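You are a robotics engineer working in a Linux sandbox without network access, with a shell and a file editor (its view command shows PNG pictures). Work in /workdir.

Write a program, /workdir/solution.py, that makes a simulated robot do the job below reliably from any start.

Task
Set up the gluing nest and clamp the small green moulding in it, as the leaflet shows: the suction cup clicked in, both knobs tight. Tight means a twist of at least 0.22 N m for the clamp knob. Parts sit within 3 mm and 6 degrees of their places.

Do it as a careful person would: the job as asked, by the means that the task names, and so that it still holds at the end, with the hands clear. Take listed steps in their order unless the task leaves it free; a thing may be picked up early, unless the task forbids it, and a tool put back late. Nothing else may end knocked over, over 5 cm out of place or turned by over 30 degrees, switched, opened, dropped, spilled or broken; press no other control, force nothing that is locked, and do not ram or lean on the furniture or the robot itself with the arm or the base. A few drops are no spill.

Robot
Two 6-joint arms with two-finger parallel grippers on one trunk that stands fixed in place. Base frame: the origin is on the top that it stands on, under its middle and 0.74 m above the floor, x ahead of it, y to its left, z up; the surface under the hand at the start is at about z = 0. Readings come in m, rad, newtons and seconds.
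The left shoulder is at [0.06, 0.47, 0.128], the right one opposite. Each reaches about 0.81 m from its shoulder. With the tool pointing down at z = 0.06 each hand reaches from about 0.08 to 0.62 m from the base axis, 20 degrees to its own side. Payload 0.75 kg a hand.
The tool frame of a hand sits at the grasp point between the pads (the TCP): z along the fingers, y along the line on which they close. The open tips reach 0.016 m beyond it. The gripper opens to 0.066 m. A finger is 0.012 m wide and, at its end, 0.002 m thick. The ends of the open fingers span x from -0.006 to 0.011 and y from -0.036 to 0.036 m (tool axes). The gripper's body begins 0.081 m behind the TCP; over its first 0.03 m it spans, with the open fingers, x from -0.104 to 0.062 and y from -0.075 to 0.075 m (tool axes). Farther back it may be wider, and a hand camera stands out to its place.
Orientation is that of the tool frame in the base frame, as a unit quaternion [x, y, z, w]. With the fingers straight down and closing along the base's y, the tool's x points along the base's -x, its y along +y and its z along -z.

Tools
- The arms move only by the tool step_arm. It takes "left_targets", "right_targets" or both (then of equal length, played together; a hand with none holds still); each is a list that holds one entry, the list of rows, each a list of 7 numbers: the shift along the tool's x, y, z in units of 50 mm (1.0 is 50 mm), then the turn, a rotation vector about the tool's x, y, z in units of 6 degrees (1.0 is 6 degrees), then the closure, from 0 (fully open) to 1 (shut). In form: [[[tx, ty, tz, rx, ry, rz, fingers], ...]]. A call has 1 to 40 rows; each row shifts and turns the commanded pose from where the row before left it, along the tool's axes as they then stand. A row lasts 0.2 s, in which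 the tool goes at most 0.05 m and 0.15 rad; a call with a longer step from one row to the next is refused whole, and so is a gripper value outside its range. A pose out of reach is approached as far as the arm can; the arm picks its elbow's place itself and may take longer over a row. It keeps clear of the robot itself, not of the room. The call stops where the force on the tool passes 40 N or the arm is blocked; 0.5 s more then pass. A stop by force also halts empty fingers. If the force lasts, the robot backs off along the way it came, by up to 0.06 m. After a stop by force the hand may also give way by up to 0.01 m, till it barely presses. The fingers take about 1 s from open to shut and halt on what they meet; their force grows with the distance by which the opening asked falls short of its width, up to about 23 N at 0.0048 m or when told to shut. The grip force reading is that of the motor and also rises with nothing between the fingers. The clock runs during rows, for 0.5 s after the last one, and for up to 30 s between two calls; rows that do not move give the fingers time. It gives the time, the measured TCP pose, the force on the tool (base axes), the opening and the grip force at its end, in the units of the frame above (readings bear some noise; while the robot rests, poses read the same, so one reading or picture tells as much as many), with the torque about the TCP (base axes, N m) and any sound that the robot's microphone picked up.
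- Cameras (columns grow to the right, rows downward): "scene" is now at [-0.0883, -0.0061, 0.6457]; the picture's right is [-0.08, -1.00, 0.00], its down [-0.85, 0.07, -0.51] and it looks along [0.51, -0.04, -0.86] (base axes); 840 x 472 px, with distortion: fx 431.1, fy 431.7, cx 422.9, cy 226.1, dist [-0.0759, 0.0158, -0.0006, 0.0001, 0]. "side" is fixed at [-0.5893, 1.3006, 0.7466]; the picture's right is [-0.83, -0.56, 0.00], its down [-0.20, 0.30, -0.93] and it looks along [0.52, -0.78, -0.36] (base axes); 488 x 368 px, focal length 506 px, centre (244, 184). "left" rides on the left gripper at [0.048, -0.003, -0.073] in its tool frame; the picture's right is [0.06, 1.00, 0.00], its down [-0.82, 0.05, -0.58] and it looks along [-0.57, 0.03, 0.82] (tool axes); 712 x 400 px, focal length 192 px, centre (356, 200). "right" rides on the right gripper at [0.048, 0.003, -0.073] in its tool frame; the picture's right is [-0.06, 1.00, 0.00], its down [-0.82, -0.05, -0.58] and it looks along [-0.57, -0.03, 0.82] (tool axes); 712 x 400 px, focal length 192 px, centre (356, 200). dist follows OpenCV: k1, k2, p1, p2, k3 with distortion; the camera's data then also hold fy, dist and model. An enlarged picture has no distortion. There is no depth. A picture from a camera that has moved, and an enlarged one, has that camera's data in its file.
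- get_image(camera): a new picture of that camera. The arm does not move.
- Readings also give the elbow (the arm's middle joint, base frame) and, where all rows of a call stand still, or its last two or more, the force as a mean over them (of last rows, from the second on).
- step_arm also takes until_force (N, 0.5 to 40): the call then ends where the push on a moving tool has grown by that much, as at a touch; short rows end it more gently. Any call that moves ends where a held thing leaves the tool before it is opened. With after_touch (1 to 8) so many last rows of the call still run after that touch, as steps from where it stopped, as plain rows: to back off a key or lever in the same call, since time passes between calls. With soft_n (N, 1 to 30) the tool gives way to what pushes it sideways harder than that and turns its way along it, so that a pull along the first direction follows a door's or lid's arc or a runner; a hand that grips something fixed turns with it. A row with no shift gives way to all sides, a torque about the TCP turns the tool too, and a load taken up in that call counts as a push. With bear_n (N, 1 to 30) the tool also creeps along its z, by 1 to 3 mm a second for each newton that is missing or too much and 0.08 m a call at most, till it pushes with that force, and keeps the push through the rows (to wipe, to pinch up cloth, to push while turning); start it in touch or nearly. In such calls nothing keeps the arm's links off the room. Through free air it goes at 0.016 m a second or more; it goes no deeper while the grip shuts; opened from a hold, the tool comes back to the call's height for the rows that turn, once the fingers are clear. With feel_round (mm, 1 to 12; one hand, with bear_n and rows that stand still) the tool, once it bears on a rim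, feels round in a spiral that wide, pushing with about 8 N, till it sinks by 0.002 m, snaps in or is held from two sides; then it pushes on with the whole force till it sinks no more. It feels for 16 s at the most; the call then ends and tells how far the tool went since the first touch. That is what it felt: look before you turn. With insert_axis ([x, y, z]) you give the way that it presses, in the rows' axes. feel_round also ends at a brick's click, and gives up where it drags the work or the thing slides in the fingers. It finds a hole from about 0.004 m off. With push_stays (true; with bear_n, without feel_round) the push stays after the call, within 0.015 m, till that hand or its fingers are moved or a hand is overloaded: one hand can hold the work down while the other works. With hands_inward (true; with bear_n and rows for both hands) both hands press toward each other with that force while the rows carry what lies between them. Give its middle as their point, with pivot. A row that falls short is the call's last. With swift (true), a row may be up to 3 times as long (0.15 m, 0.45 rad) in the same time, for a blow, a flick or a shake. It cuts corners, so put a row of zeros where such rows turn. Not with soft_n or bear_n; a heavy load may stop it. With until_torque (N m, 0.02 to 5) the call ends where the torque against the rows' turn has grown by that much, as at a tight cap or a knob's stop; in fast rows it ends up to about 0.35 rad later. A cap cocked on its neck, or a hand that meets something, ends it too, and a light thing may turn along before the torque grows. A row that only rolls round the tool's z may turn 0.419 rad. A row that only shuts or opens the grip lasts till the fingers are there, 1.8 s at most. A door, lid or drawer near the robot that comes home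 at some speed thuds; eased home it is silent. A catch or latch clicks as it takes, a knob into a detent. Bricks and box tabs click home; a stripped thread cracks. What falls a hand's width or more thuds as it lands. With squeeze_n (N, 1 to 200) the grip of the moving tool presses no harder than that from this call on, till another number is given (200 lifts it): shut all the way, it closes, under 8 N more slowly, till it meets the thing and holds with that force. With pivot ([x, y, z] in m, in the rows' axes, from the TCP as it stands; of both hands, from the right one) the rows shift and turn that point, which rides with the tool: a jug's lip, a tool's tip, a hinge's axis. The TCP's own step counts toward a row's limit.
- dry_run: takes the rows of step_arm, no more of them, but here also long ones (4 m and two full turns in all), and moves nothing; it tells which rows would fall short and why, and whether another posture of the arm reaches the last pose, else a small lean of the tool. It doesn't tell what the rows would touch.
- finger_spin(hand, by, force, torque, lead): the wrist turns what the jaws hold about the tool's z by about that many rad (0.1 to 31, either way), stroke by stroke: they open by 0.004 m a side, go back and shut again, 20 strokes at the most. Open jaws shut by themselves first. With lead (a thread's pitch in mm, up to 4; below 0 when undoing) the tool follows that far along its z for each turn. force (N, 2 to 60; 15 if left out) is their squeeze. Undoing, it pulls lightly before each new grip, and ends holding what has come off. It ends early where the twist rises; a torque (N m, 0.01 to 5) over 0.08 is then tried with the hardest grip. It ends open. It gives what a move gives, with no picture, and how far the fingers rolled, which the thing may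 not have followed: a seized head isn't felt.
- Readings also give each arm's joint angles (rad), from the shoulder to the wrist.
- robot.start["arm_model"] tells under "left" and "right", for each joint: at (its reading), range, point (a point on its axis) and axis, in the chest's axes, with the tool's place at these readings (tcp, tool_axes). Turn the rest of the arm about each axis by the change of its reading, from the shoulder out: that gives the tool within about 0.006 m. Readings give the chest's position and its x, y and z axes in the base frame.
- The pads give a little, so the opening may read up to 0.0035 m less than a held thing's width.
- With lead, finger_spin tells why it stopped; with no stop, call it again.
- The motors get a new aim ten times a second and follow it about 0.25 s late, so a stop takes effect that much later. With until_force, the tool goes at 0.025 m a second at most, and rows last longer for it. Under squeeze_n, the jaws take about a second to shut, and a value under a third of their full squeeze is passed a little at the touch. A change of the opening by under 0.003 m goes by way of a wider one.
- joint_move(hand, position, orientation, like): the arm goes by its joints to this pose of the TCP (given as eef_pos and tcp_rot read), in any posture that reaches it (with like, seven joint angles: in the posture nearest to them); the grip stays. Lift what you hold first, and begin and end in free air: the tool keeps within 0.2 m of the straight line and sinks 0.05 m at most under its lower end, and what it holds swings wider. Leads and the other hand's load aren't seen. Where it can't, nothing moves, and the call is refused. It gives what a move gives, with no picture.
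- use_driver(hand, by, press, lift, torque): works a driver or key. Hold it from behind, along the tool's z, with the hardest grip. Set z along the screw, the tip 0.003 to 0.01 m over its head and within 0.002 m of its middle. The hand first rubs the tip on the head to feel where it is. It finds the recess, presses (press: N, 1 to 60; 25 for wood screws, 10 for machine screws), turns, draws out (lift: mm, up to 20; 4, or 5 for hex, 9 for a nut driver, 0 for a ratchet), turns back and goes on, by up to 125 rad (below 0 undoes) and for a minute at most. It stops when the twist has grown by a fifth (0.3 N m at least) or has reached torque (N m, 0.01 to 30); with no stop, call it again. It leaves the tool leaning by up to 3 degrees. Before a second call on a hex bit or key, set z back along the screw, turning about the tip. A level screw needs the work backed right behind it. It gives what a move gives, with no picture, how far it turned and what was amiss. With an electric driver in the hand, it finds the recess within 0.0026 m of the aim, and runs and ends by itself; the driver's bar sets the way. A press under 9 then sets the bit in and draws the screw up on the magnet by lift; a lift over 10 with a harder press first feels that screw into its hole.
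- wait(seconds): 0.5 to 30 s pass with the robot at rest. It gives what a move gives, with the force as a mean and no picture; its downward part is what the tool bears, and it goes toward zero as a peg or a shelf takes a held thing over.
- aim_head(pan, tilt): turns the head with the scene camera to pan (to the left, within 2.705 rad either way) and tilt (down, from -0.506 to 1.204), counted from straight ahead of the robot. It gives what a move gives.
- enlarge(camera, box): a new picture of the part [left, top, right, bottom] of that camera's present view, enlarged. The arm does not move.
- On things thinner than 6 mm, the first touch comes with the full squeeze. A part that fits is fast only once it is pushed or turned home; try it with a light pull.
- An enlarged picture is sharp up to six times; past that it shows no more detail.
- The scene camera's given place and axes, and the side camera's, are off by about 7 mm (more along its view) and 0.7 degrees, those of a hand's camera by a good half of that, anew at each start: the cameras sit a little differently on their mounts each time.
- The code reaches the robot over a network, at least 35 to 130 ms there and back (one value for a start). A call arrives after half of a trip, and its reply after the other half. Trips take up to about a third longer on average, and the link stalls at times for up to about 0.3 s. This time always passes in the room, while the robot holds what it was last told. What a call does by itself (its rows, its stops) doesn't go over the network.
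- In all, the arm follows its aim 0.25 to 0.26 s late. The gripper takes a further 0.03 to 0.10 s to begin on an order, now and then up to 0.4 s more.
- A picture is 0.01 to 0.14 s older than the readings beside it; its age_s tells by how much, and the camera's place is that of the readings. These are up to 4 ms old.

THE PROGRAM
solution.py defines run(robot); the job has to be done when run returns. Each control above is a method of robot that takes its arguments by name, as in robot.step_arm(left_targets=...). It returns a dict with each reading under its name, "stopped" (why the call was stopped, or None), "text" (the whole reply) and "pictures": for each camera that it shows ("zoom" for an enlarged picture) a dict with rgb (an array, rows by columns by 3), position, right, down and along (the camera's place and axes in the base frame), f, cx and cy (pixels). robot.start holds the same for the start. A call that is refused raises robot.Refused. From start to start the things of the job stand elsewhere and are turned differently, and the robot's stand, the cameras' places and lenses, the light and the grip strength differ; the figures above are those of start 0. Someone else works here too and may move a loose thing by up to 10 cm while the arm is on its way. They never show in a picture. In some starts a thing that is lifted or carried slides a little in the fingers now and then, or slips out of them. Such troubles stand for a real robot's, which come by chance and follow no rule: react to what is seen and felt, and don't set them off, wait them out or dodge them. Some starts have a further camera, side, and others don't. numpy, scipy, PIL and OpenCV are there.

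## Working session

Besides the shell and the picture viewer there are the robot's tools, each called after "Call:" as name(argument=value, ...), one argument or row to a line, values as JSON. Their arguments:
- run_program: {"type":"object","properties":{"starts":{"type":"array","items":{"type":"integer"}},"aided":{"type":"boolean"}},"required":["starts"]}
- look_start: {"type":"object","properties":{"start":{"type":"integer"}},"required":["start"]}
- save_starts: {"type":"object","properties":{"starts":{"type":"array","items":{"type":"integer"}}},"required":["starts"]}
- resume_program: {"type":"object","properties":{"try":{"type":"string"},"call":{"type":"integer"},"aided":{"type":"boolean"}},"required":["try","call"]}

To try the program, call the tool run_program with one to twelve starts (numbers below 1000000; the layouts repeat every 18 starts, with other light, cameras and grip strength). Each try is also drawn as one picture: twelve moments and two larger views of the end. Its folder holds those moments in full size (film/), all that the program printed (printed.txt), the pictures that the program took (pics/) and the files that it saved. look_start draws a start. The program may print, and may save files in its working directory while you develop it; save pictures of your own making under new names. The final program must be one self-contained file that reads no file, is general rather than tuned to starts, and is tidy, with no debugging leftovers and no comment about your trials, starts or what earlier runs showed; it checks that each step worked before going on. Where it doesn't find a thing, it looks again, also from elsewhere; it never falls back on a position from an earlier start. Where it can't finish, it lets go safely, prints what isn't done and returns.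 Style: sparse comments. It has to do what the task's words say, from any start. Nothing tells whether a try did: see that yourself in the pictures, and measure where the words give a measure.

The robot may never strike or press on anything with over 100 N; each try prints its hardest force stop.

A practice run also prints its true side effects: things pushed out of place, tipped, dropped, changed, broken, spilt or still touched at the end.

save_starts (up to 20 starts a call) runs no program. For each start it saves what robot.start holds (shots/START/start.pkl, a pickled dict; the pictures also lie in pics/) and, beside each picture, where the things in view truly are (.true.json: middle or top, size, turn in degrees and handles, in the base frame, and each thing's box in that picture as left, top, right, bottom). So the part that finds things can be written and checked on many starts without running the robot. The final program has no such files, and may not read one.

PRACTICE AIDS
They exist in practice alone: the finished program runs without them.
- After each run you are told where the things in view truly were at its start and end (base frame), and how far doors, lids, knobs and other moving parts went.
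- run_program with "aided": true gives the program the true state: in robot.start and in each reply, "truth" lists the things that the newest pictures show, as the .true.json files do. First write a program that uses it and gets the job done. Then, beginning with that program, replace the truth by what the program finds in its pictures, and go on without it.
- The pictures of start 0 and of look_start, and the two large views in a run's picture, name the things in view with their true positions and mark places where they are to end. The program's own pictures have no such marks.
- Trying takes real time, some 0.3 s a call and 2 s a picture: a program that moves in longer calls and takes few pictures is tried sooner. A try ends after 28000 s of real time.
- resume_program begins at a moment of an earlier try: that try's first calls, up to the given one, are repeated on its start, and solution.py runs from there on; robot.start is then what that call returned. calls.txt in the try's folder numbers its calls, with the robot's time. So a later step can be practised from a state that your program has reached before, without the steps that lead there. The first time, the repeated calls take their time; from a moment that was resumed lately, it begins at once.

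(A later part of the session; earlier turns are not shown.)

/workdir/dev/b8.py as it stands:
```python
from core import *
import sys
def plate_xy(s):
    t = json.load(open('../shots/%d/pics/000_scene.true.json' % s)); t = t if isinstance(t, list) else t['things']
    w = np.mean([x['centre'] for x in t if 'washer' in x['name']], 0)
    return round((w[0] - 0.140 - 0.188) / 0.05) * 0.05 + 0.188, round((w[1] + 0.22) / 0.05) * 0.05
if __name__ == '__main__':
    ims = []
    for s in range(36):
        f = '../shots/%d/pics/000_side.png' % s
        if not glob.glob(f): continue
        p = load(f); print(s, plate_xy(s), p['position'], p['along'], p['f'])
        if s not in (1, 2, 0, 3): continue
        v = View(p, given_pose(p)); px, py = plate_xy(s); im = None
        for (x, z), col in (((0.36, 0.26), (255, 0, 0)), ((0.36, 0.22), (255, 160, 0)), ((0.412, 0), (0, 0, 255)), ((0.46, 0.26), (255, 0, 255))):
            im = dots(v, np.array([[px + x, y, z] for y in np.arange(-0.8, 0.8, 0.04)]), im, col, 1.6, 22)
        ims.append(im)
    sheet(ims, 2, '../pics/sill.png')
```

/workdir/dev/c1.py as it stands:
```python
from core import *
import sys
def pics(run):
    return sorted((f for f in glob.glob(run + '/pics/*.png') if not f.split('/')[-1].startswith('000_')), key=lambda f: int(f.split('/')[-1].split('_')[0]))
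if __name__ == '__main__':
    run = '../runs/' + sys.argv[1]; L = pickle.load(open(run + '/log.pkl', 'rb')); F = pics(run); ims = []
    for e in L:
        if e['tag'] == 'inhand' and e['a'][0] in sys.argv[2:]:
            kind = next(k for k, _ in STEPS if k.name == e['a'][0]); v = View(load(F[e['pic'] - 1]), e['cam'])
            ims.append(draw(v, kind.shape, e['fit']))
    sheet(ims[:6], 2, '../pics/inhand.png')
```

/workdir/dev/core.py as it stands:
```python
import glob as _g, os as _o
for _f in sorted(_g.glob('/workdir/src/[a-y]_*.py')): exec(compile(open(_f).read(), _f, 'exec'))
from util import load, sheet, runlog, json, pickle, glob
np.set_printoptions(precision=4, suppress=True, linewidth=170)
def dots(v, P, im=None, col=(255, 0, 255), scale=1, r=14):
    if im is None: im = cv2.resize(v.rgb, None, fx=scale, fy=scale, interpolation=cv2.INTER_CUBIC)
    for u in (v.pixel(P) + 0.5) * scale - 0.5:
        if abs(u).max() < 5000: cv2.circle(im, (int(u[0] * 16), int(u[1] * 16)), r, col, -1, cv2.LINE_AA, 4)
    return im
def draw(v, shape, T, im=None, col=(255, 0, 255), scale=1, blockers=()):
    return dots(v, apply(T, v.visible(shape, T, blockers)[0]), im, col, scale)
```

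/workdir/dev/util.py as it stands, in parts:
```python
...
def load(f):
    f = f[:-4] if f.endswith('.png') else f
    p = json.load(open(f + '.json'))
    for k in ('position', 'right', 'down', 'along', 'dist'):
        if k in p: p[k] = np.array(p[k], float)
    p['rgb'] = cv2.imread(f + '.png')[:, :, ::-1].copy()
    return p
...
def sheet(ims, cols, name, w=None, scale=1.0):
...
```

Call:
run_program(
  starts=[18,19,20,21,24,25,27,28,29,32,33,34],
  aided=true,
)

```text
start 18: the program ran to its end; ended at 6 s after 11 calls; force stops 0; side effects: none; picture: runs/010_start18/film.png
truly, at the start (base frame, m): nest pin middle [0.626, 0.258, 0.028], turned 131.0 degrees; nest pin middle [0.497, 0.311, 0.028], turned -48.0 degrees; nest pin middle [0.337, 0.169, 0.028], turned 140.0 degrees; small green moulding middle [0.302, 0.339, 0.011], turned -105.0 degrees; rest block middle [0.406, -0.097, 0.016], turned -31.0 degrees; brass spacer middle [0.096, -0.073, 0.018], turned 148.0 degrees; clamp strap middle [0.624, -0.392, 0.006], turned -112.0 degrees; clamp washer middle [0.428, -0.195, 0.027], turned -90.0 degrees; rest block middle [0.442, -0.444, 0.016], turned 127.0 degrees; brass spacer middle [0.195, -0.338, 0.018], turned 94.0 degrees; clamp strap middle [0.351, -0.239, 0.006], turned -57.0 degrees; clamp washer middle [0.428, -0.245, 0.027], turned -90.0 degrees; suction cup middle [0.217, 0.211, 0.022], turned -57.0 degrees; clamp knob middle [0.462, -0.312, 0.012], turned -94.0 degrees; clamp knob middle [0.294, -0.546, 0.012], turned -99.0 degrees; leaflet middle [0.573, 0.013, 0.133], turned -90.0 degrees
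truly, at the end (base frame, m): nest pin middle [0.626, 0.258, 0.028], turned 131.0 degrees; nest pin middle [0.497, 0.311, 0.028], turned -48.0 degrees; nest pin middle [0.337, 0.169, 0.028], turned 140.0 degrees; small green moulding middle [0.302, 0.339, 0.011], turned -105.0 degrees; rest block middle [0.406, -0.097, 0.016], turned -31.0 degrees; brass spacer middle [0.096, -0.073, 0.018], turned 148.0 degrees; clamp strap middle [0.624, -0.392, 0.006], turned -112.0 degrees; clamp washer middle [0.428, -0.195, 0.027], turned -90.0 degrees; rest block middle [0.442, -0.444, 0.016], turned 127.0 degrees; brass spacer middle [0.195, -0.338, 0.018], turned 94.0 degrees; clamp strap middle [0.351, -0.239, 0.006], turned -57.0 degrees; clamp washer middle [0.428, -0.245, 0.027], turned -90.0 degrees; suction cup middle [0.217, 0.211, 0.022], turned -57.0 degrees; clamp knob middle [0.462, -0.312, 0.012], turned -94.0 degrees; clamp knob middle [0.294, -0.546, 0.012], turned -99.0 degrees

start 19: the program ran to its end; ended at 6 s after 11 calls; force stops 0; side effects: none; picture: runs/010_start19/film.png
truly, at the start (base frame, m): nest pin middle [0.457, 0.008, 0.028], turned 105.0 degrees; nest pin middle [0.462, -0.047, 0.028], turned -167.0 degrees; nest pin middle [0.494, 0.062, 0.01], turned -88.0 degrees; small green moulding middle [0.168, 0.138, 0.011], turned 170.0 degrees; rest block middle [0.66, -0.345, 0.016], turned -4.0 degrees; brass spacer middle [0.457, -0.179, 0.018], turned -166.0 degrees; clamp strap middle [0.125, -0.212, 0.006], turned -142.0 degrees; clamp washer middle [0.478, -0.245, 0.027], turned -90.0 degrees; rest block middle [0.545, -0.447, 0.016], turned -127.0 degrees; brass spacer middle [0.3, -0.283, 0.018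], turned 29.0 degrees; clamp strap middle [0.418, -0.438, 0.006], turned -135.0 degrees; clamp washer middle [0.478, -0.295, 0.027], turned -90.0 degrees; suction cup middle [0.55, 0.401, 0.022], turned -8.0 degrees; clamp knob middle [0.291, -0.498, 0.012], turned -128.0 degrees; clamp knob middle [0.464, -0.121, 0.012], turned 130.0 degrees; leaflet middle [0.626, -0.046, 0.133], turned -90.0 degrees
truly, at the end (base frame, m): nest pin middle [0.457, 0.008, 0.028], turned 105.0 degrees; nest pin middle [0.462, -0.047, 0.028], turned -167.0 degrees; nest pin middle [0.494, 0.062, 0.01], turned -88.0 degrees; small green moulding middle [0.168, 0.138, 0.011], turned 170.0 degrees; rest block middle [0.66, -0.345, 0.016], turned -4.0 degrees; brass spacer middle [0.457, -0.179, 0.018], turned -166.0 degrees; clamp strap middle [0.125, -0.212, 0.006], turned -142.0 degrees; clamp washer middle [0.478, -0.245, 0.027], turned -90.0 degrees; rest block middle [0.545, -0.447, 0.016], turned -127.0 degrees; brass spacer middle [0.3, -0.283, 0.018], turned 29.0 degrees; clamp strap middle [0.418, -0.438, 0.006], turned -135.0 degrees; clamp washer middle [0.478, -0.295, 0.027], turned -90.0 degrees; suction cup middle [0.55, 0.401, 0.022], turned -8.0 degrees; clamp knob middle [0.291, -0.498, 0.012], turned -128.0 degrees; clamp knob middle [0.464, -0.121, 0.012], turned 130.0 degrees

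start 20: the program ran to its end; ended at 7 s after 11 calls; force stops 0; side effects: none; picture: runs/010_start20/film.png
truly, at the start (base frame, m): nest pin middle [0.267, 0.175, 0.028], turned 51.0 degrees; nest pin middle [0.485, 0.244, 0.028], turned 145.0 degrees; nest pin middle [0.088, 0.087, 0.028], turned 26.0 degrees; small green moulding middle [0.101, 0.288, 0.011], turned -97.0 degrees; rest block middle [0.039, -0.142, 0.016], turned -152.0 degrees; brass spacer middle [0.103, -0.24, 0.018], turned 106.0 degrees; clamp strap middle [0.33, 0.049, 0.006], turned 80.0 degrees; clamp washer middle [0.328, -0.195, 0.027], turned -90.0 degrees; rest block middle [0.212, -0.223, 0.016], turned -75.0 degrees; brass spacer middle [0.34, -0.34, 0.018], turned -53.0 degrees; clamp strap middle [0.024, -0.225, 0.006], turned -1.0 degrees; clamp washer middle [0.328, -0.245, 0.027], turned -90.0 degrees; suction cup middle [0.127, 0.146, 0.022], turned -108.0 degrees; clamp knob middle [0.236, -0.422, 0.012], turned -110.0 degrees; clamp knob middle [0.133, -0.301, 0.012], turned 76.0 degrees; leaflet middle [0.471, -0.026, 0.133], turned -88.0 degrees
truly, at the end (base frame, m): nest pin middle [0.267, 0.175, 0.028], turned 51.0 degrees; nest pin middle [0.485, 0.244, 0.028], turned 145.0 degrees; nest pin middle [0.088, 0.087, 0.028], turned 26.0 degrees; small green moulding middle [0.101, 0.288, 0.011], turned -97.0 degrees; rest block middle [0.039, -0.142, 0.016], turned -152.0 degrees; brass spacer middle [0.103, -0.24, 0.018], turned 106.0 degrees; clamp strap middle [0.33, 0.049, 0.006], turned 80.0 degrees; clamp washer middle [0.328, -0.195, 0.027], turned -90.0 degrees; rest block middle [0.212, -0.223, 0.016], turned -75.0 degrees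; brass spacer middle [0.34, -0.34, 0.018], turned -53.0 degrees; clamp strap middle [0.024, -0.225, 0.006], turned -1.0 degrees; clamp washer middle [0.328, -0.245, 0.027], turned -90.0 degrees; suction cup middle [0.127, 0.146, 0.022], turned -108.0 degrees; clamp knob middle [0.236, -0.422, 0.012], turned -110.0 degrees; clamp knob middle [0.133, -0.301, 0.012], turned 76.0 degrees

start 21: the program ran to its end; ended at 6 s after 11 calls; force stops 0; side effects: none; picture: runs/010_start21/film.png
truly, at the start (base frame, m): nest pin middle [0.366, -0.105, 0.028], turned -39.0 degrees; nest pin middle [0.374, 0.012, 0.028], turned -136.0 degrees; nest pin middle [0.282, 0.131, 0.01], turned -96.0 degrees; small green moulding middle [0.137, 0.227, 0.011], turned 158.0 degrees; rest block middle [0.112, -0.323, 0.016], turned -144.0 degrees; brass spacer middle [0.562, -0.308, 0.018], turned 53.0 degrees; clamp strap middle [0.256, -0.488, 0.006], turned -124.0 degrees; clamp washer middle [0.378, -0.245, 0.027], turned -90.0 degrees; rest block middle [0.223, -0.267, 0.016], turned -144.0 degrees; brass spacer middle [0.061, -0.312, 0.018], turned 88.0 degrees; clamp strap middle [0.439, -0.406, 0.006], turned 166.0 degrees; clamp washer middle [0.378, -0.295, 0.027], turned -90.0 degrees; suction cup middle [0.219, 0.102, 0.01], turned -12.0 degrees; clamp knob middle [0.202, -0.344, 0.012], turned -98.0 degrees; clamp knob middle [0.373, -0.18, 0.012], turned -179.0 degrees; leaflet middle [0.525, -0.05, 0.133], turned -88.0 degrees
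truly, at the end (base frame, m): nest pin middle [0.366, -0.105, 0.028], turned -39.0 degrees; nest pin middle [0.374, 0.012, 0.028], turned -136.0 degrees; nest pin middle [0.282, 0.131, 0.01], turned -96.0 degrees; small green moulding middle [0.137, 0.227, 0.011], turned 158.0 degrees; rest block middle [0.112, -0.323, 0.016], turned -144.0 degrees; brass spacer middle [0.562, -0.308, 0.018], turned 53.0 degrees; clamp strap middle [0.256, -0.488, 0.006], turned -124.0 degrees; clamp washer middle [0.378, -0.245, 0.027], turned -90.0 degrees; rest block middle [0.223, -0.267, 0.016], turned -144.0 degrees; brass spacer middle [0.061, -0.312, 0.018], turned 88.0 degrees; clamp strap middle [0.439, -0.406, 0.006], turned 166.0 degrees; clamp washer middle [0.378, -0.295, 0.027], turned -90.0 degrees; suction cup middle [0.219, 0.102, 0.01], turned -12.0 degrees; clamp knob middle [0.202, -0.344, 0.012], turned -98.0 degrees; clamp knob middle [0.373, -0.18, 0.012], turned -179.0 degrees

start 24: the program ran to its end; ended at 6 s after 11 calls; force stops 0; side effects: none; picture: runs/010_start24/film.png
truly, at the start (base frame, m): nest pin middle [0.246, 0.414, 0.028], turned -116.0 degrees; nest pin middle [0.409, 0.336, 0.028], turned -3.0 degrees; nest pin middle [0.38, 0.056, 0.028], turned -122.0 degrees; small green moulding middle [0.159, 0.248, 0.011], turned 13.0 degrees; rest block middle [0.199, -0.547, 0.016], turned 114.0 degrees; brass spacer middle [0.421, -0.417, 0.018], turned -155.0 degrees; clamp strap middle [0.18, -0.229, 0.006], turned -175.0 degrees; clamp washer middle [0.386, -0.227, 0.015], turned -97.0 degrees; rest block middle [0.315, -0.267, 0.016], turned 17.0 degrees; brass spacer middle [0.386, -0.468, 0.018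], turned -165.0 degrees; clamp strap middle [0.178, -0.308, 0.006], turned -16.0 degrees; clamp washer middle [0.37, -0.271, 0.015], turned -87.0 degrees; suction cup middle [0.433, 0.206, 0.01], turned -113.0 degrees; clamp knob middle [0.263, -0.348, 0.012], turned 124.0 degrees; clamp knob middle [0.341, -0.4, 0.012], turned 130.0 degrees; leaflet middle [0.527, -0.042, 0.133], turned -91.0 degrees
truly, at the end (base frame, m): nest pin middle [0.246, 0.414, 0.028], turned -116.0 degrees; nest pin middle [0.409, 0.336, 0.028], turned -3.0 degrees; nest pin middle [0.38, 0.056, 0.028], turned -122.0 degrees; small green moulding middle [0.159, 0.248, 0.011], turned 13.0 degrees; rest block middle [0.199, -0.547, 0.016], turned 114.0 degrees; brass spacer middle [0.421, -0.417, 0.018], turned -155.0 degrees; clamp strap middle [0.18, -0.229, 0.006], turned -175.0 degrees; clamp washer middle [0.386, -0.227, 0.015], turned -97.0 degrees; rest block middle [0.315, -0.267, 0.016], turned 17.0 degrees; brass spacer middle [0.386, -0.468, 0.018], turned -165.0 degrees; clamp strap middle [0.178, -0.308, 0.006], turned -16.0 degrees; clamp washer middle [0.37, -0.271, 0.015], turned -87.0 degrees; suction cup middle [0.433, 0.206, 0.01], turned -113.0 degrees; clamp knob middle [0.263, -0.348, 0.012], turned 124.0 degrees; clamp knob middle [0.341, -0.4, 0.012], turned 130.0 degrees

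start 25: the program ran to its end; ended at 7 s after 11 calls; force stops 0; side effects: none; picture: runs/010_start25/film.png
truly, at the start (base frame, m): nest pin middle [0.392, 0.406, 0.028], turned 83.0 degrees; nest pin middle [0.478, 0.012, 0.028], turned 27.0 degrees; nest pin middle [0.4, 0.481, 0.01], turned -142.0 degrees; small green moulding middle [0.249, 0.305, 0.011], turned -45.0 degrees; rest block middle [0.182, -0.016, 0.016], turned -66.0 degrees; brass spacer middle [0.177, -0.214, 0.018], turned 81.0 degrees; clamp strap middle [0.677, -0.167, 0.006], turned -156.0 degrees; clamp washer middle [0.478, -0.145, 0.027], turned -90.0 degrees; rest block middle [0.487, -0.286, 0.016], turned -149.0 degrees; brass spacer middle [0.307, -0.166, 0.018], turned -16.0 degrees; clamp strap middle [0.393, -0.282, 0.006], turned 76.0 degrees; clamp washer middle [0.478, -0.195, 0.027], turned -90.0 degrees; suction cup middle [0.387, 0.471, 0.022], turned 49.0 degrees; clamp knob middle [0.155, -0.344, 0.012], turned -43.0 degrees; clamp knob middle [0.248, -0.349, 0.012], turned 100.0 degrees; leaflet middle [0.619, 0.162, 0.133], turned -91.0 degrees
truly, at the end (base frame, m): nest pin middle [0.392, 0.406, 0.028], turned 83.0 degrees; nest pin middle [0.478, 0.012, 0.028], turned 27.0 degrees; nest pin middle [0.4, 0.481, 0.01], turned -142.0 degrees; small green moulding middle [0.249, 0.305, 0.011], turned -45.0 degrees; rest block middle [0.182, -0.016, 0.016], turned -66.0 degrees; brass spacer middle [0.177, -0.214, 0.018], turned 81.0 degrees; clamp strap middle [0.677, -0.167, 0.006], turned -156.0 degrees; clamp washer middle [0.478, -0.145, 0.027], turned -90.0 degrees; rest block middle [0.487, -0.286, 0.016], turned -149.0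 degrees; brass spacer middle [0.307, -0.166, 0.018], turned -16.0 degrees; clamp strap middle [0.393, -0.282, 0.006], turned 76.0 degrees; clamp washer middle [0.478, -0.195, 0.027], turned -90.0 degrees; suction cup middle [0.387, 0.471, 0.022], turned 49.0 degrees; clamp knob middle [0.155, -0.344, 0.012], turned -43.0 degrees; clamp knob middle [0.248, -0.349, 0.012], turned 100.0 degrees

start 27: the program ran to its end; ended at 6 s after 11 calls; force stops 0; side effects: none; picture: runs/010_start27/film.png
truly, at the start (base frame, m): nest pin middle [0.615, 0.306, 0.028], turned -50.0 degrees; nest pin middle [0.407, 0.231, 0.028], turned 152.0 degrees; nest pin middle [0.571, 0.415, 0.01], turned 93.0 degrees; small green moulding middle [0.274, 0.341, 0.011], turned 172.0 degrees; rest block middle [0.464, 0.021, 0.016], turned 32.0 degrees; brass spacer middle [0.284, -0.377, 0.018], turned 132.0 degrees; clamp strap middle [0.148, -0.053, 0.006], turned 60.0 degrees; clamp washer middle [0.478, -0.145, 0.027], turned -90.0 degrees; rest block middle [0.355, -0.364, 0.016], turned -118.0 degrees; brass spacer middle [0.286, -0.306, 0.018], turned -1.0 degrees; clamp strap middle [0.159, -0.272, 0.006], turned -5.0 degrees; clamp washer middle [0.478, -0.195, 0.027], turned -90.0 degrees; suction cup middle [0.112, 0.111, 0.022], turned -117.0 degrees; clamp knob middle [0.388, -0.134, 0.012], turned 94.0 degrees; clamp knob middle [0.509, -0.341, 0.012], turned -21.0 degrees; leaflet middle [0.618, 0.049, 0.133], turned -89.0 degrees
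truly, at the end (base frame, m): nest pin middle [0.615, 0.306, 0.028], turned -50.0 degrees; nest pin middle [0.407, 0.231, 0.028], turned 152.0 degrees; nest pin middle [0.571, 0.415, 0.01], turned 93.0 degrees; small green moulding middle [0.274, 0.341, 0.011], turned 172.0 degrees; rest block middle [0.464, 0.021, 0.016], turned 32.0 degrees; brass spacer middle [0.284, -0.377, 0.018], turned 132.0 degrees; clamp strap middle [0.148, -0.053, 0.006], turned 60.0 degrees; clamp washer middle [0.478, -0.145, 0.027], turned -90.0 degrees; rest block middle [0.355, -0.364, 0.016], turned -118.0 degrees; brass spacer middle [0.286, -0.306, 0.018], turned -1.0 degrees; clamp strap middle [0.159, -0.272, 0.006], turned -5.0 degrees; clamp washer middle [0.478, -0.195, 0.027], turned -90.0 degrees; suction cup middle [0.112, 0.111, 0.022], turned -117.0 degrees; clamp knob middle [0.388, -0.134, 0.012], turned 94.0 degrees; clamp knob middle [0.509, -0.341, 0.012], turned -21.0 degrees

start 28: the program ran to its end; ended at 6 s after 11 calls; force stops 0; side effects: none; picture: runs/010_start28/film.png
truly, at the start (base frame, m): nest pin middle [0.355, 0.058, 0.028], turned -108.0 degrees; nest pin middle [0.45, 0.221, 0.028], turned -174.0 degrees; nest pin middle [0.464, 0.367, 0.028], turned -58.0 degrees; small green moulding middle [0.207, 0.285, 0.011], turned 119.0 degrees; rest block middle [0.354, -0.38, 0.016], turned -134.0 degrees; brass spacer middle [0.223, -0.212, 0.018], turned -110.0 degrees; clamp strap middle [0.305, -0.286, 0.006], turned 179.0 degrees; clamp washer middle [0.384, -0.179, 0.02], turned -95.0 degrees; rest block middle [0.204, -0.35, 0.016], turned 83.0 degrees; brass spacer middle [0.385, -0.47, 0.018], turned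 -179.0 degrees; clamp strap middle [0.36, -0.03, 0.006], turned -86.0 degrees; clamp washer middle [0.378, -0.245, 0.027], turned -90.0 degrees; suction cup middle [0.335, -0.102, 0.022], turned -134.0 degrees; clamp knob middle [0.103, -0.224, 0.012], turned 27.0 degrees; clamp knob middle [0.101, -0.321, 0.012], turned 45.0 degrees; leaflet middle [0.525, -0.041, 0.133], turned -92.0 degrees
truly, at the end (base frame, m): nest pin middle [0.355, 0.058, 0.028], turned -108.0 degrees; nest pin middle [0.45, 0.221, 0.028], turned -174.0 degrees; nest pin middle [0.464, 0.367, 0.028], turned -58.0 degrees; small green moulding middle [0.207, 0.285, 0.011], turned 119.0 degrees; rest block middle [0.354, -0.38, 0.016], turned -134.0 degrees; brass spacer middle [0.223, -0.212, 0.018], turned -110.0 degrees; clamp strap middle [0.305, -0.286, 0.006], turned 179.0 degrees; clamp washer middle [0.384, -0.179, 0.02], turned -95.0 degrees; rest block middle [0.204, -0.35, 0.016], turned 83.0 degrees; brass spacer middle [0.385, -0.47, 0.018], turned -179.0 degrees; clamp strap middle [0.36, -0.03, 0.006], turned -86.0 degrees; clamp washer middle [0.378, -0.245, 0.027], turned -90.0 degrees; suction cup middle [0.335, -0.102, 0.022], turned -134.0 degrees; clamp knob middle [0.103, -0.224, 0.012], turned 27.0 degrees; clamp knob middle [0.101, -0.321, 0.012], turned 45.0 degrees

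start 29: the program ran to its end; ended at 6 s after 11 calls; force stops 0; side effects: none; picture: runs/010_start29/film.png
truly, at the start (base frame, m): nest pin middle [0.112, 0.142, 0.028], turned 64.0 degrees; nest pin middle [0.315, 0.247, 0.01], turned -162.0 degrees; nest pin middle [0.372, 0.114, 0.028], turned 27.0 degrees; small green moulding middle [0.252, 0.44, 0.011], turned 125.0 degrees; rest block middle [0.181, -0.367, 0.016], turned 165.0 degrees; brass spacer middle [0.253, -0.124, 0.018], turned 75.0 degrees; clamp strap middle [0.385, -0.003, 0.006], turned 84.0 degrees; clamp washer middle [0.378, -0.145, 0.027], turned -90.0 degrees; rest block middle [0.342, -0.378, 0.016], turned -174.0 degrees; brass spacer middle [0.246, -0.402, 0.018], turned -149.0 degrees; clamp strap middle [0.507, -0.24, 0.006], turned 108.0 degrees; clamp washer middle [0.378, -0.195, 0.027], turned -90.0 degrees; suction cup middle [0.431, 0.294, 0.01], turned 77.0 degrees; clamp knob middle [0.415, -0.366, 0.012], turned -142.0 degrees; clamp knob middle [0.096, -0.019, 0.012], turned -155.0 degrees; leaflet middle [0.528, 0.042, 0.133], turned -89.0 degrees
truly, at the end (base frame, m): nest pin middle [0.112, 0.142, 0.028], turned 64.0 degrees; nest pin middle [0.315, 0.247, 0.01], turned -162.0 degrees; nest pin middle [0.372, 0.114, 0.028], turned 27.0 degrees; small green moulding middle [0.252, 0.44, 0.011], turned 125.0 degrees; rest block middle [0.181, -0.367, 0.016], turned 165.0 degrees; brass spacer middle [0.253, -0.124, 0.018], turned 75.0 degrees; clamp strap middle [0.385, -0.003, 0.006], turned 84.0 degrees; clamp washer middle [0.378, -0.145, 0.027], turned -90.0 degrees; rest block middle [0.342, -0.378, 0.016], turned -174.0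 degrees; brass spacer middle [0.246, -0.402, 0.018], turned -149.0 degrees; clamp strap middle [0.507, -0.24, 0.006], turned 108.0 degrees; clamp washer middle [0.378, -0.195, 0.027], turned -90.0 degrees; suction cup middle [0.431, 0.294, 0.01], turned 77.0 degrees; clamp knob middle [0.415, -0.366, 0.012], turned -142.0 degrees; clamp knob middle [0.096, -0.019, 0.012], turned -155.0 degrees

start 32: the program ran to its end; ended at 6 s after 11 calls; force stops 0; side effects: none; picture: runs/010_start32/film.png
truly, at the start (base frame, m): nest pin middle [0.466, 0.151, 0.01], turned -174.0 degrees; nest pin middle [0.401, 0.265, 0.028], turned 127.0 degrees; nest pin middle [0.383, 0.333, 0.01], turned -96.0 degrees; small green moulding middle [0.236, 0.34, 0.011], turned -149.0 degrees; rest block middle [0.467, -0.023, 0.016], turned 93.0 degrees; brass spacer middle [0.487, -0.412, 0.018], turned 168.0 degrees; clamp strap middle [0.386, -0.23, 0.006], turned -151.0 degrees; clamp washer middle [0.478, -0.145, 0.027], turned -90.0 degrees; rest block middle [0.364, -0.133, 0.016], turned -123.0 degrees; brass spacer middle [0.284, -0.4, 0.018], turned 160.0 degrees; clamp strap middle [0.239, -0.154, 0.006], turned 151.0 degrees; clamp washer middle [0.478, -0.195, 0.027], turned -90.0 degrees; suction cup middle [0.465, 0.112, 0.022], turned -119.0 degrees; clamp knob middle [0.136, -0.297, 0.012], turned -82.0 degrees; clamp knob middle [0.193, 0.01, 0.012], turned -69.0 degrees; leaflet middle [0.619, 0.06, 0.133], turned -88.0 degrees
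truly, at the end (base frame, m): nest pin middle [0.466, 0.151, 0.01], turned -174.0 degrees; nest pin middle [0.401, 0.265, 0.028], turned 127.0 degrees; nest pin middle [0.383, 0.333, 0.01], turned -96.0 degrees; small green moulding middle [0.236, 0.34, 0.011], turned -149.0 degrees; rest block middle [0.467, -0.023, 0.016], turned 93.0 degrees; brass spacer middle [0.487, -0.412, 0.018], turned 168.0 degrees; clamp strap middle [0.386, -0.23, 0.006], turned -151.0 degrees; clamp washer middle [0.478, -0.145, 0.027], turned -90.0 degrees; rest block middle [0.364, -0.133, 0.016], turned -123.0 degrees; brass spacer middle [0.284, -0.4, 0.018], turned 160.0 degrees; clamp strap middle [0.239, -0.154, 0.006], turned 151.0 degrees; clamp washer middle [0.478, -0.195, 0.027], turned -90.0 degrees; suction cup middle [0.465, 0.112, 0.022], turned -119.0 degrees; clamp knob middle [0.136, -0.297, 0.012], turned -82.0 degrees; clamp knob middle [0.193, 0.01, 0.012], turned -69.0 degrees

start 33: the program ran to its end; ended at 6 s after 11 calls; force stops 0; side effects: none; picture: runs/010_start33/film.png
truly, at the start (base frame, m): nest pin middle [0.434, 0.165, 0.028], turned -156.0 degrees; nest pin middle [0.276, 0.235, 0.028], turned -141.0 degrees; nest pin middle [0.509, 0.277, 0.028], turned -123.0 degrees; small green moulding middle [0.159, 0.217, 0.011], turned -3.0 degrees; rest block middle [0.096, -0.016, 0.016], turned -164.0 degrees; brass spacer middle [0.038, -0.114, 0.018], turned 17.0 degrees; clamp strap middle [0.346, -0.132, 0.006], turned 88.0 degrees; clamp washer middle [0.378, -0.245, 0.027], turned -90.0 degrees; rest block middle [0.32, -0.368, 0.016], turned -114.0 degrees; brass spacer middle [0.181, -0.315, 0.018],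 turned 121.0 degrees; clamp strap middle [0.248, -0.422, 0.006], turned 73.0 degrees; clamp washer middle [0.378, -0.295, 0.027], turned -90.0 degrees; suction cup middle [0.316, 0.367, 0.022], turned 125.0 degrees; clamp knob middle [0.501, -0.376, 0.012], turned 140.0 degrees; clamp knob middle [0.244, -0.252, 0.012], turned -58.0 degrees; leaflet middle [0.528, -0.089, 0.133], turned -90.0 degrees
truly, at the end (base frame, m): nest pin middle [0.434, 0.165, 0.028], turned -156.0 degrees; nest pin middle [0.276, 0.235, 0.028], turned -141.0 degrees; nest pin middle [0.509, 0.277, 0.028], turned -123.0 degrees; small green moulding middle [0.159, 0.217, 0.011], turned -3.0 degrees; rest block middle [0.096, -0.016, 0.016], turned -164.0 degrees; brass spacer middle [0.038, -0.114, 0.018], turned 17.0 degrees; clamp strap middle [0.346, -0.132, 0.006], turned 88.0 degrees; clamp washer middle [0.378, -0.245, 0.027], turned -90.0 degrees; rest block middle [0.32, -0.368, 0.016], turned -114.0 degrees; brass spacer middle [0.181, -0.315, 0.018], turned 121.0 degrees; clamp strap middle [0.248, -0.422, 0.006], turned 73.0 degrees; clamp washer middle [0.378, -0.295, 0.027], turned -90.0 degrees; suction cup middle [0.316, 0.367, 0.022], turned 125.0 degrees; clamp knob middle [0.501, -0.376, 0.012], turned 140.0 degrees; clamp knob middle [0.244, -0.252, 0.012], turned -58.0 degrees

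start 34: the program ran to its end; ended at 6 s after 11 calls; force stops 0; side effects: none; picture: runs/010_start34/film.png
truly, at the start (base frame, m): nest pin middle [0.245, 0.358, 0.028], turned 128.0 degrees; nest pin middle [0.173, 0.144, 0.011], turned -176.0 degrees; nest pin middle [0.395, 0.375, 0.028], turned -109.0 degrees; small green moulding middle [0.197, 0.222, 0.011], turned -74.0 degrees; rest block middle [0.052, -0.08, 0.016], turned 3.0 degrees; brass spacer middle [0.223, -0.377, 0.018], turned -19.0 degrees; clamp strap middle [0.491, -0.285, 0.006], turned 15.0 degrees; clamp washer middle [0.378, -0.245, 0.027], turned -90.0 degrees; rest block middle [0.162, -0.27, 0.016], turned 23.0 degrees; brass spacer middle [0.237, -0.301, 0.018], turned 128.0 degrees; clamp strap middle [0.316, -0.422, 0.006], turned -134.0 degrees; clamp washer middle [0.378, -0.295, 0.027], turned -90.0 degrees; suction cup middle [0.428, 0.279, 0.01], turned 63.0 degrees; clamp knob middle [0.476, -0.34, 0.012], turned 87.0 degrees; clamp knob middle [0.533, -0.474, 0.012], turned 74.0 degrees; leaflet middle [0.53, 0.001, 0.133], turned -91.0 degrees
truly, at the end (base frame, m): nest pin middle [0.245, 0.358, 0.028], turned 128.0 degrees; nest pin middle [0.173, 0.144, 0.011], turned -176.0 degrees; nest pin middle [0.395, 0.375, 0.028], turned -109.0 degrees; small green moulding middle [0.197, 0.222, 0.011], turned -74.0 degrees; rest block middle [0.052, -0.08, 0.016], turned 3.0 degrees; brass spacer middle [0.223, -0.377, 0.018], turned -19.0 degrees; clamp strap middle [0.491, -0.285, 0.006], turned 15.0 degrees; clamp washer middle [0.378, -0.245, 0.027], turned -90.0 degrees; rest block middle [0.162, -0.27, 0.016], turned 23.0 degrees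; brass spacer middle [0.237, -0.301, 0.018], turned 128.0 degrees; clamp strap middle [0.316, -0.422, 0.006], turned -134.0 degrees; clamp washer middle [0.378, -0.295, 0.027], turned -90.0 degrees; suction cup middle [0.428, 0.279, 0.01], turned 63.0 degrees; clamp knob middle [0.476, -0.34, 0.012], turned 87.0 degrees; clamp knob middle [0.533, -0.474, 0.012], turned 74.0 degrees
```

```bash
cd /workdir/dev
cat > d1.py <<'E'
from core import *
from c1 import pics
from b8 import plate_xy
STARTS = [18, 19, 20, 21, 24, 25, 27, 28, 29, 32, 33, 34]
def truth(s):
    t = json.load(open('../shots/%d/pics/000_scene.true.json' % s)); return t if isinstance(t, list) else t['things']
def tiles(s): return [load(f) for f in pics('../runs/010_start%d' % s)]
def stitch(P, k=3):
    w = P[0]; f = w['f'] * k
    im = cv2.resize(w['rgb'], None, fx=k, fy=k, interpolation=cv2.INTER_CUBIC)
    for p in P[1:]:
        a = f / p['f']; M = np.array([[a, 0, w['cx'] * k - 0.5 - a * (p['cx'] - 0.5)], [0, a, w['cy'] * k - 0.5 - a * (p['cy'] - 0.5)]])
        cv2.warpAffine(p['rgb'], M, im.shape[1::-1], im, cv2.INTER_LINEAR, cv2.BORDER_TRANSPARENT)
    return dict(w, rgb=im, f=f, cx=w['cx'] * k, cy=w['cy'] * k)
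if __name__ == '__main__':
    P = tiles(18)
    for p in P: print(p['rgb'].shape, p['f'], p['cx'], p['cy'], p['along'], p['position'])
    cv2.imwrite('../pics/mosaic.png', stitch(P)['rgb'][100:1150, 150:2400, ::-1])
    sheet([tiles(s)[0]['rgb'] for s in STARTS], 3, '../pics/wides.png', w=1800)
E
python3 d1.py
```

```text
(475, 840, 3) 300.8 422.9 226.6 [ 0.4976  0.0001 -0.8674] [-0.0894  0.      0.6442]
(475, 840, 3) 868.5 1220.2 543.1 [ 0.4976  0.0001 -0.8674] [-0.0894  0.      0.6442]
(475, 840, 3) 958.3 428.9 558.1 [ 0.4976  0.0001 -0.8674] [-0.0894  0.      0.6442]
(475, 840, 3) 871.1 -365.8 543.9 [ 0.4976  0.0001 -0.8674] [-0.0894  0.      0.6442]
(475, 840, 3) 868.3 1220.1 93.5 [ 0.4976  0.0001 -0.8674] [-0.0894  0.      0.6442]
(475, 840, 3) 968.8 429.0 88.4 [ 0.4976  0.0001 -0.8674] [-0.0894  0.      0.6442]
(475, 840, 3) 871.1 -365.8 93.2 [ 0.4976  0.0001 -0.8674] [-0.0894  0.      0.6442]
(475, 840, 3) 923.3 428.8 -249.2 [ 0.4976  0.0001 -0.8674] [-0.0894  0.      0.6442]
```

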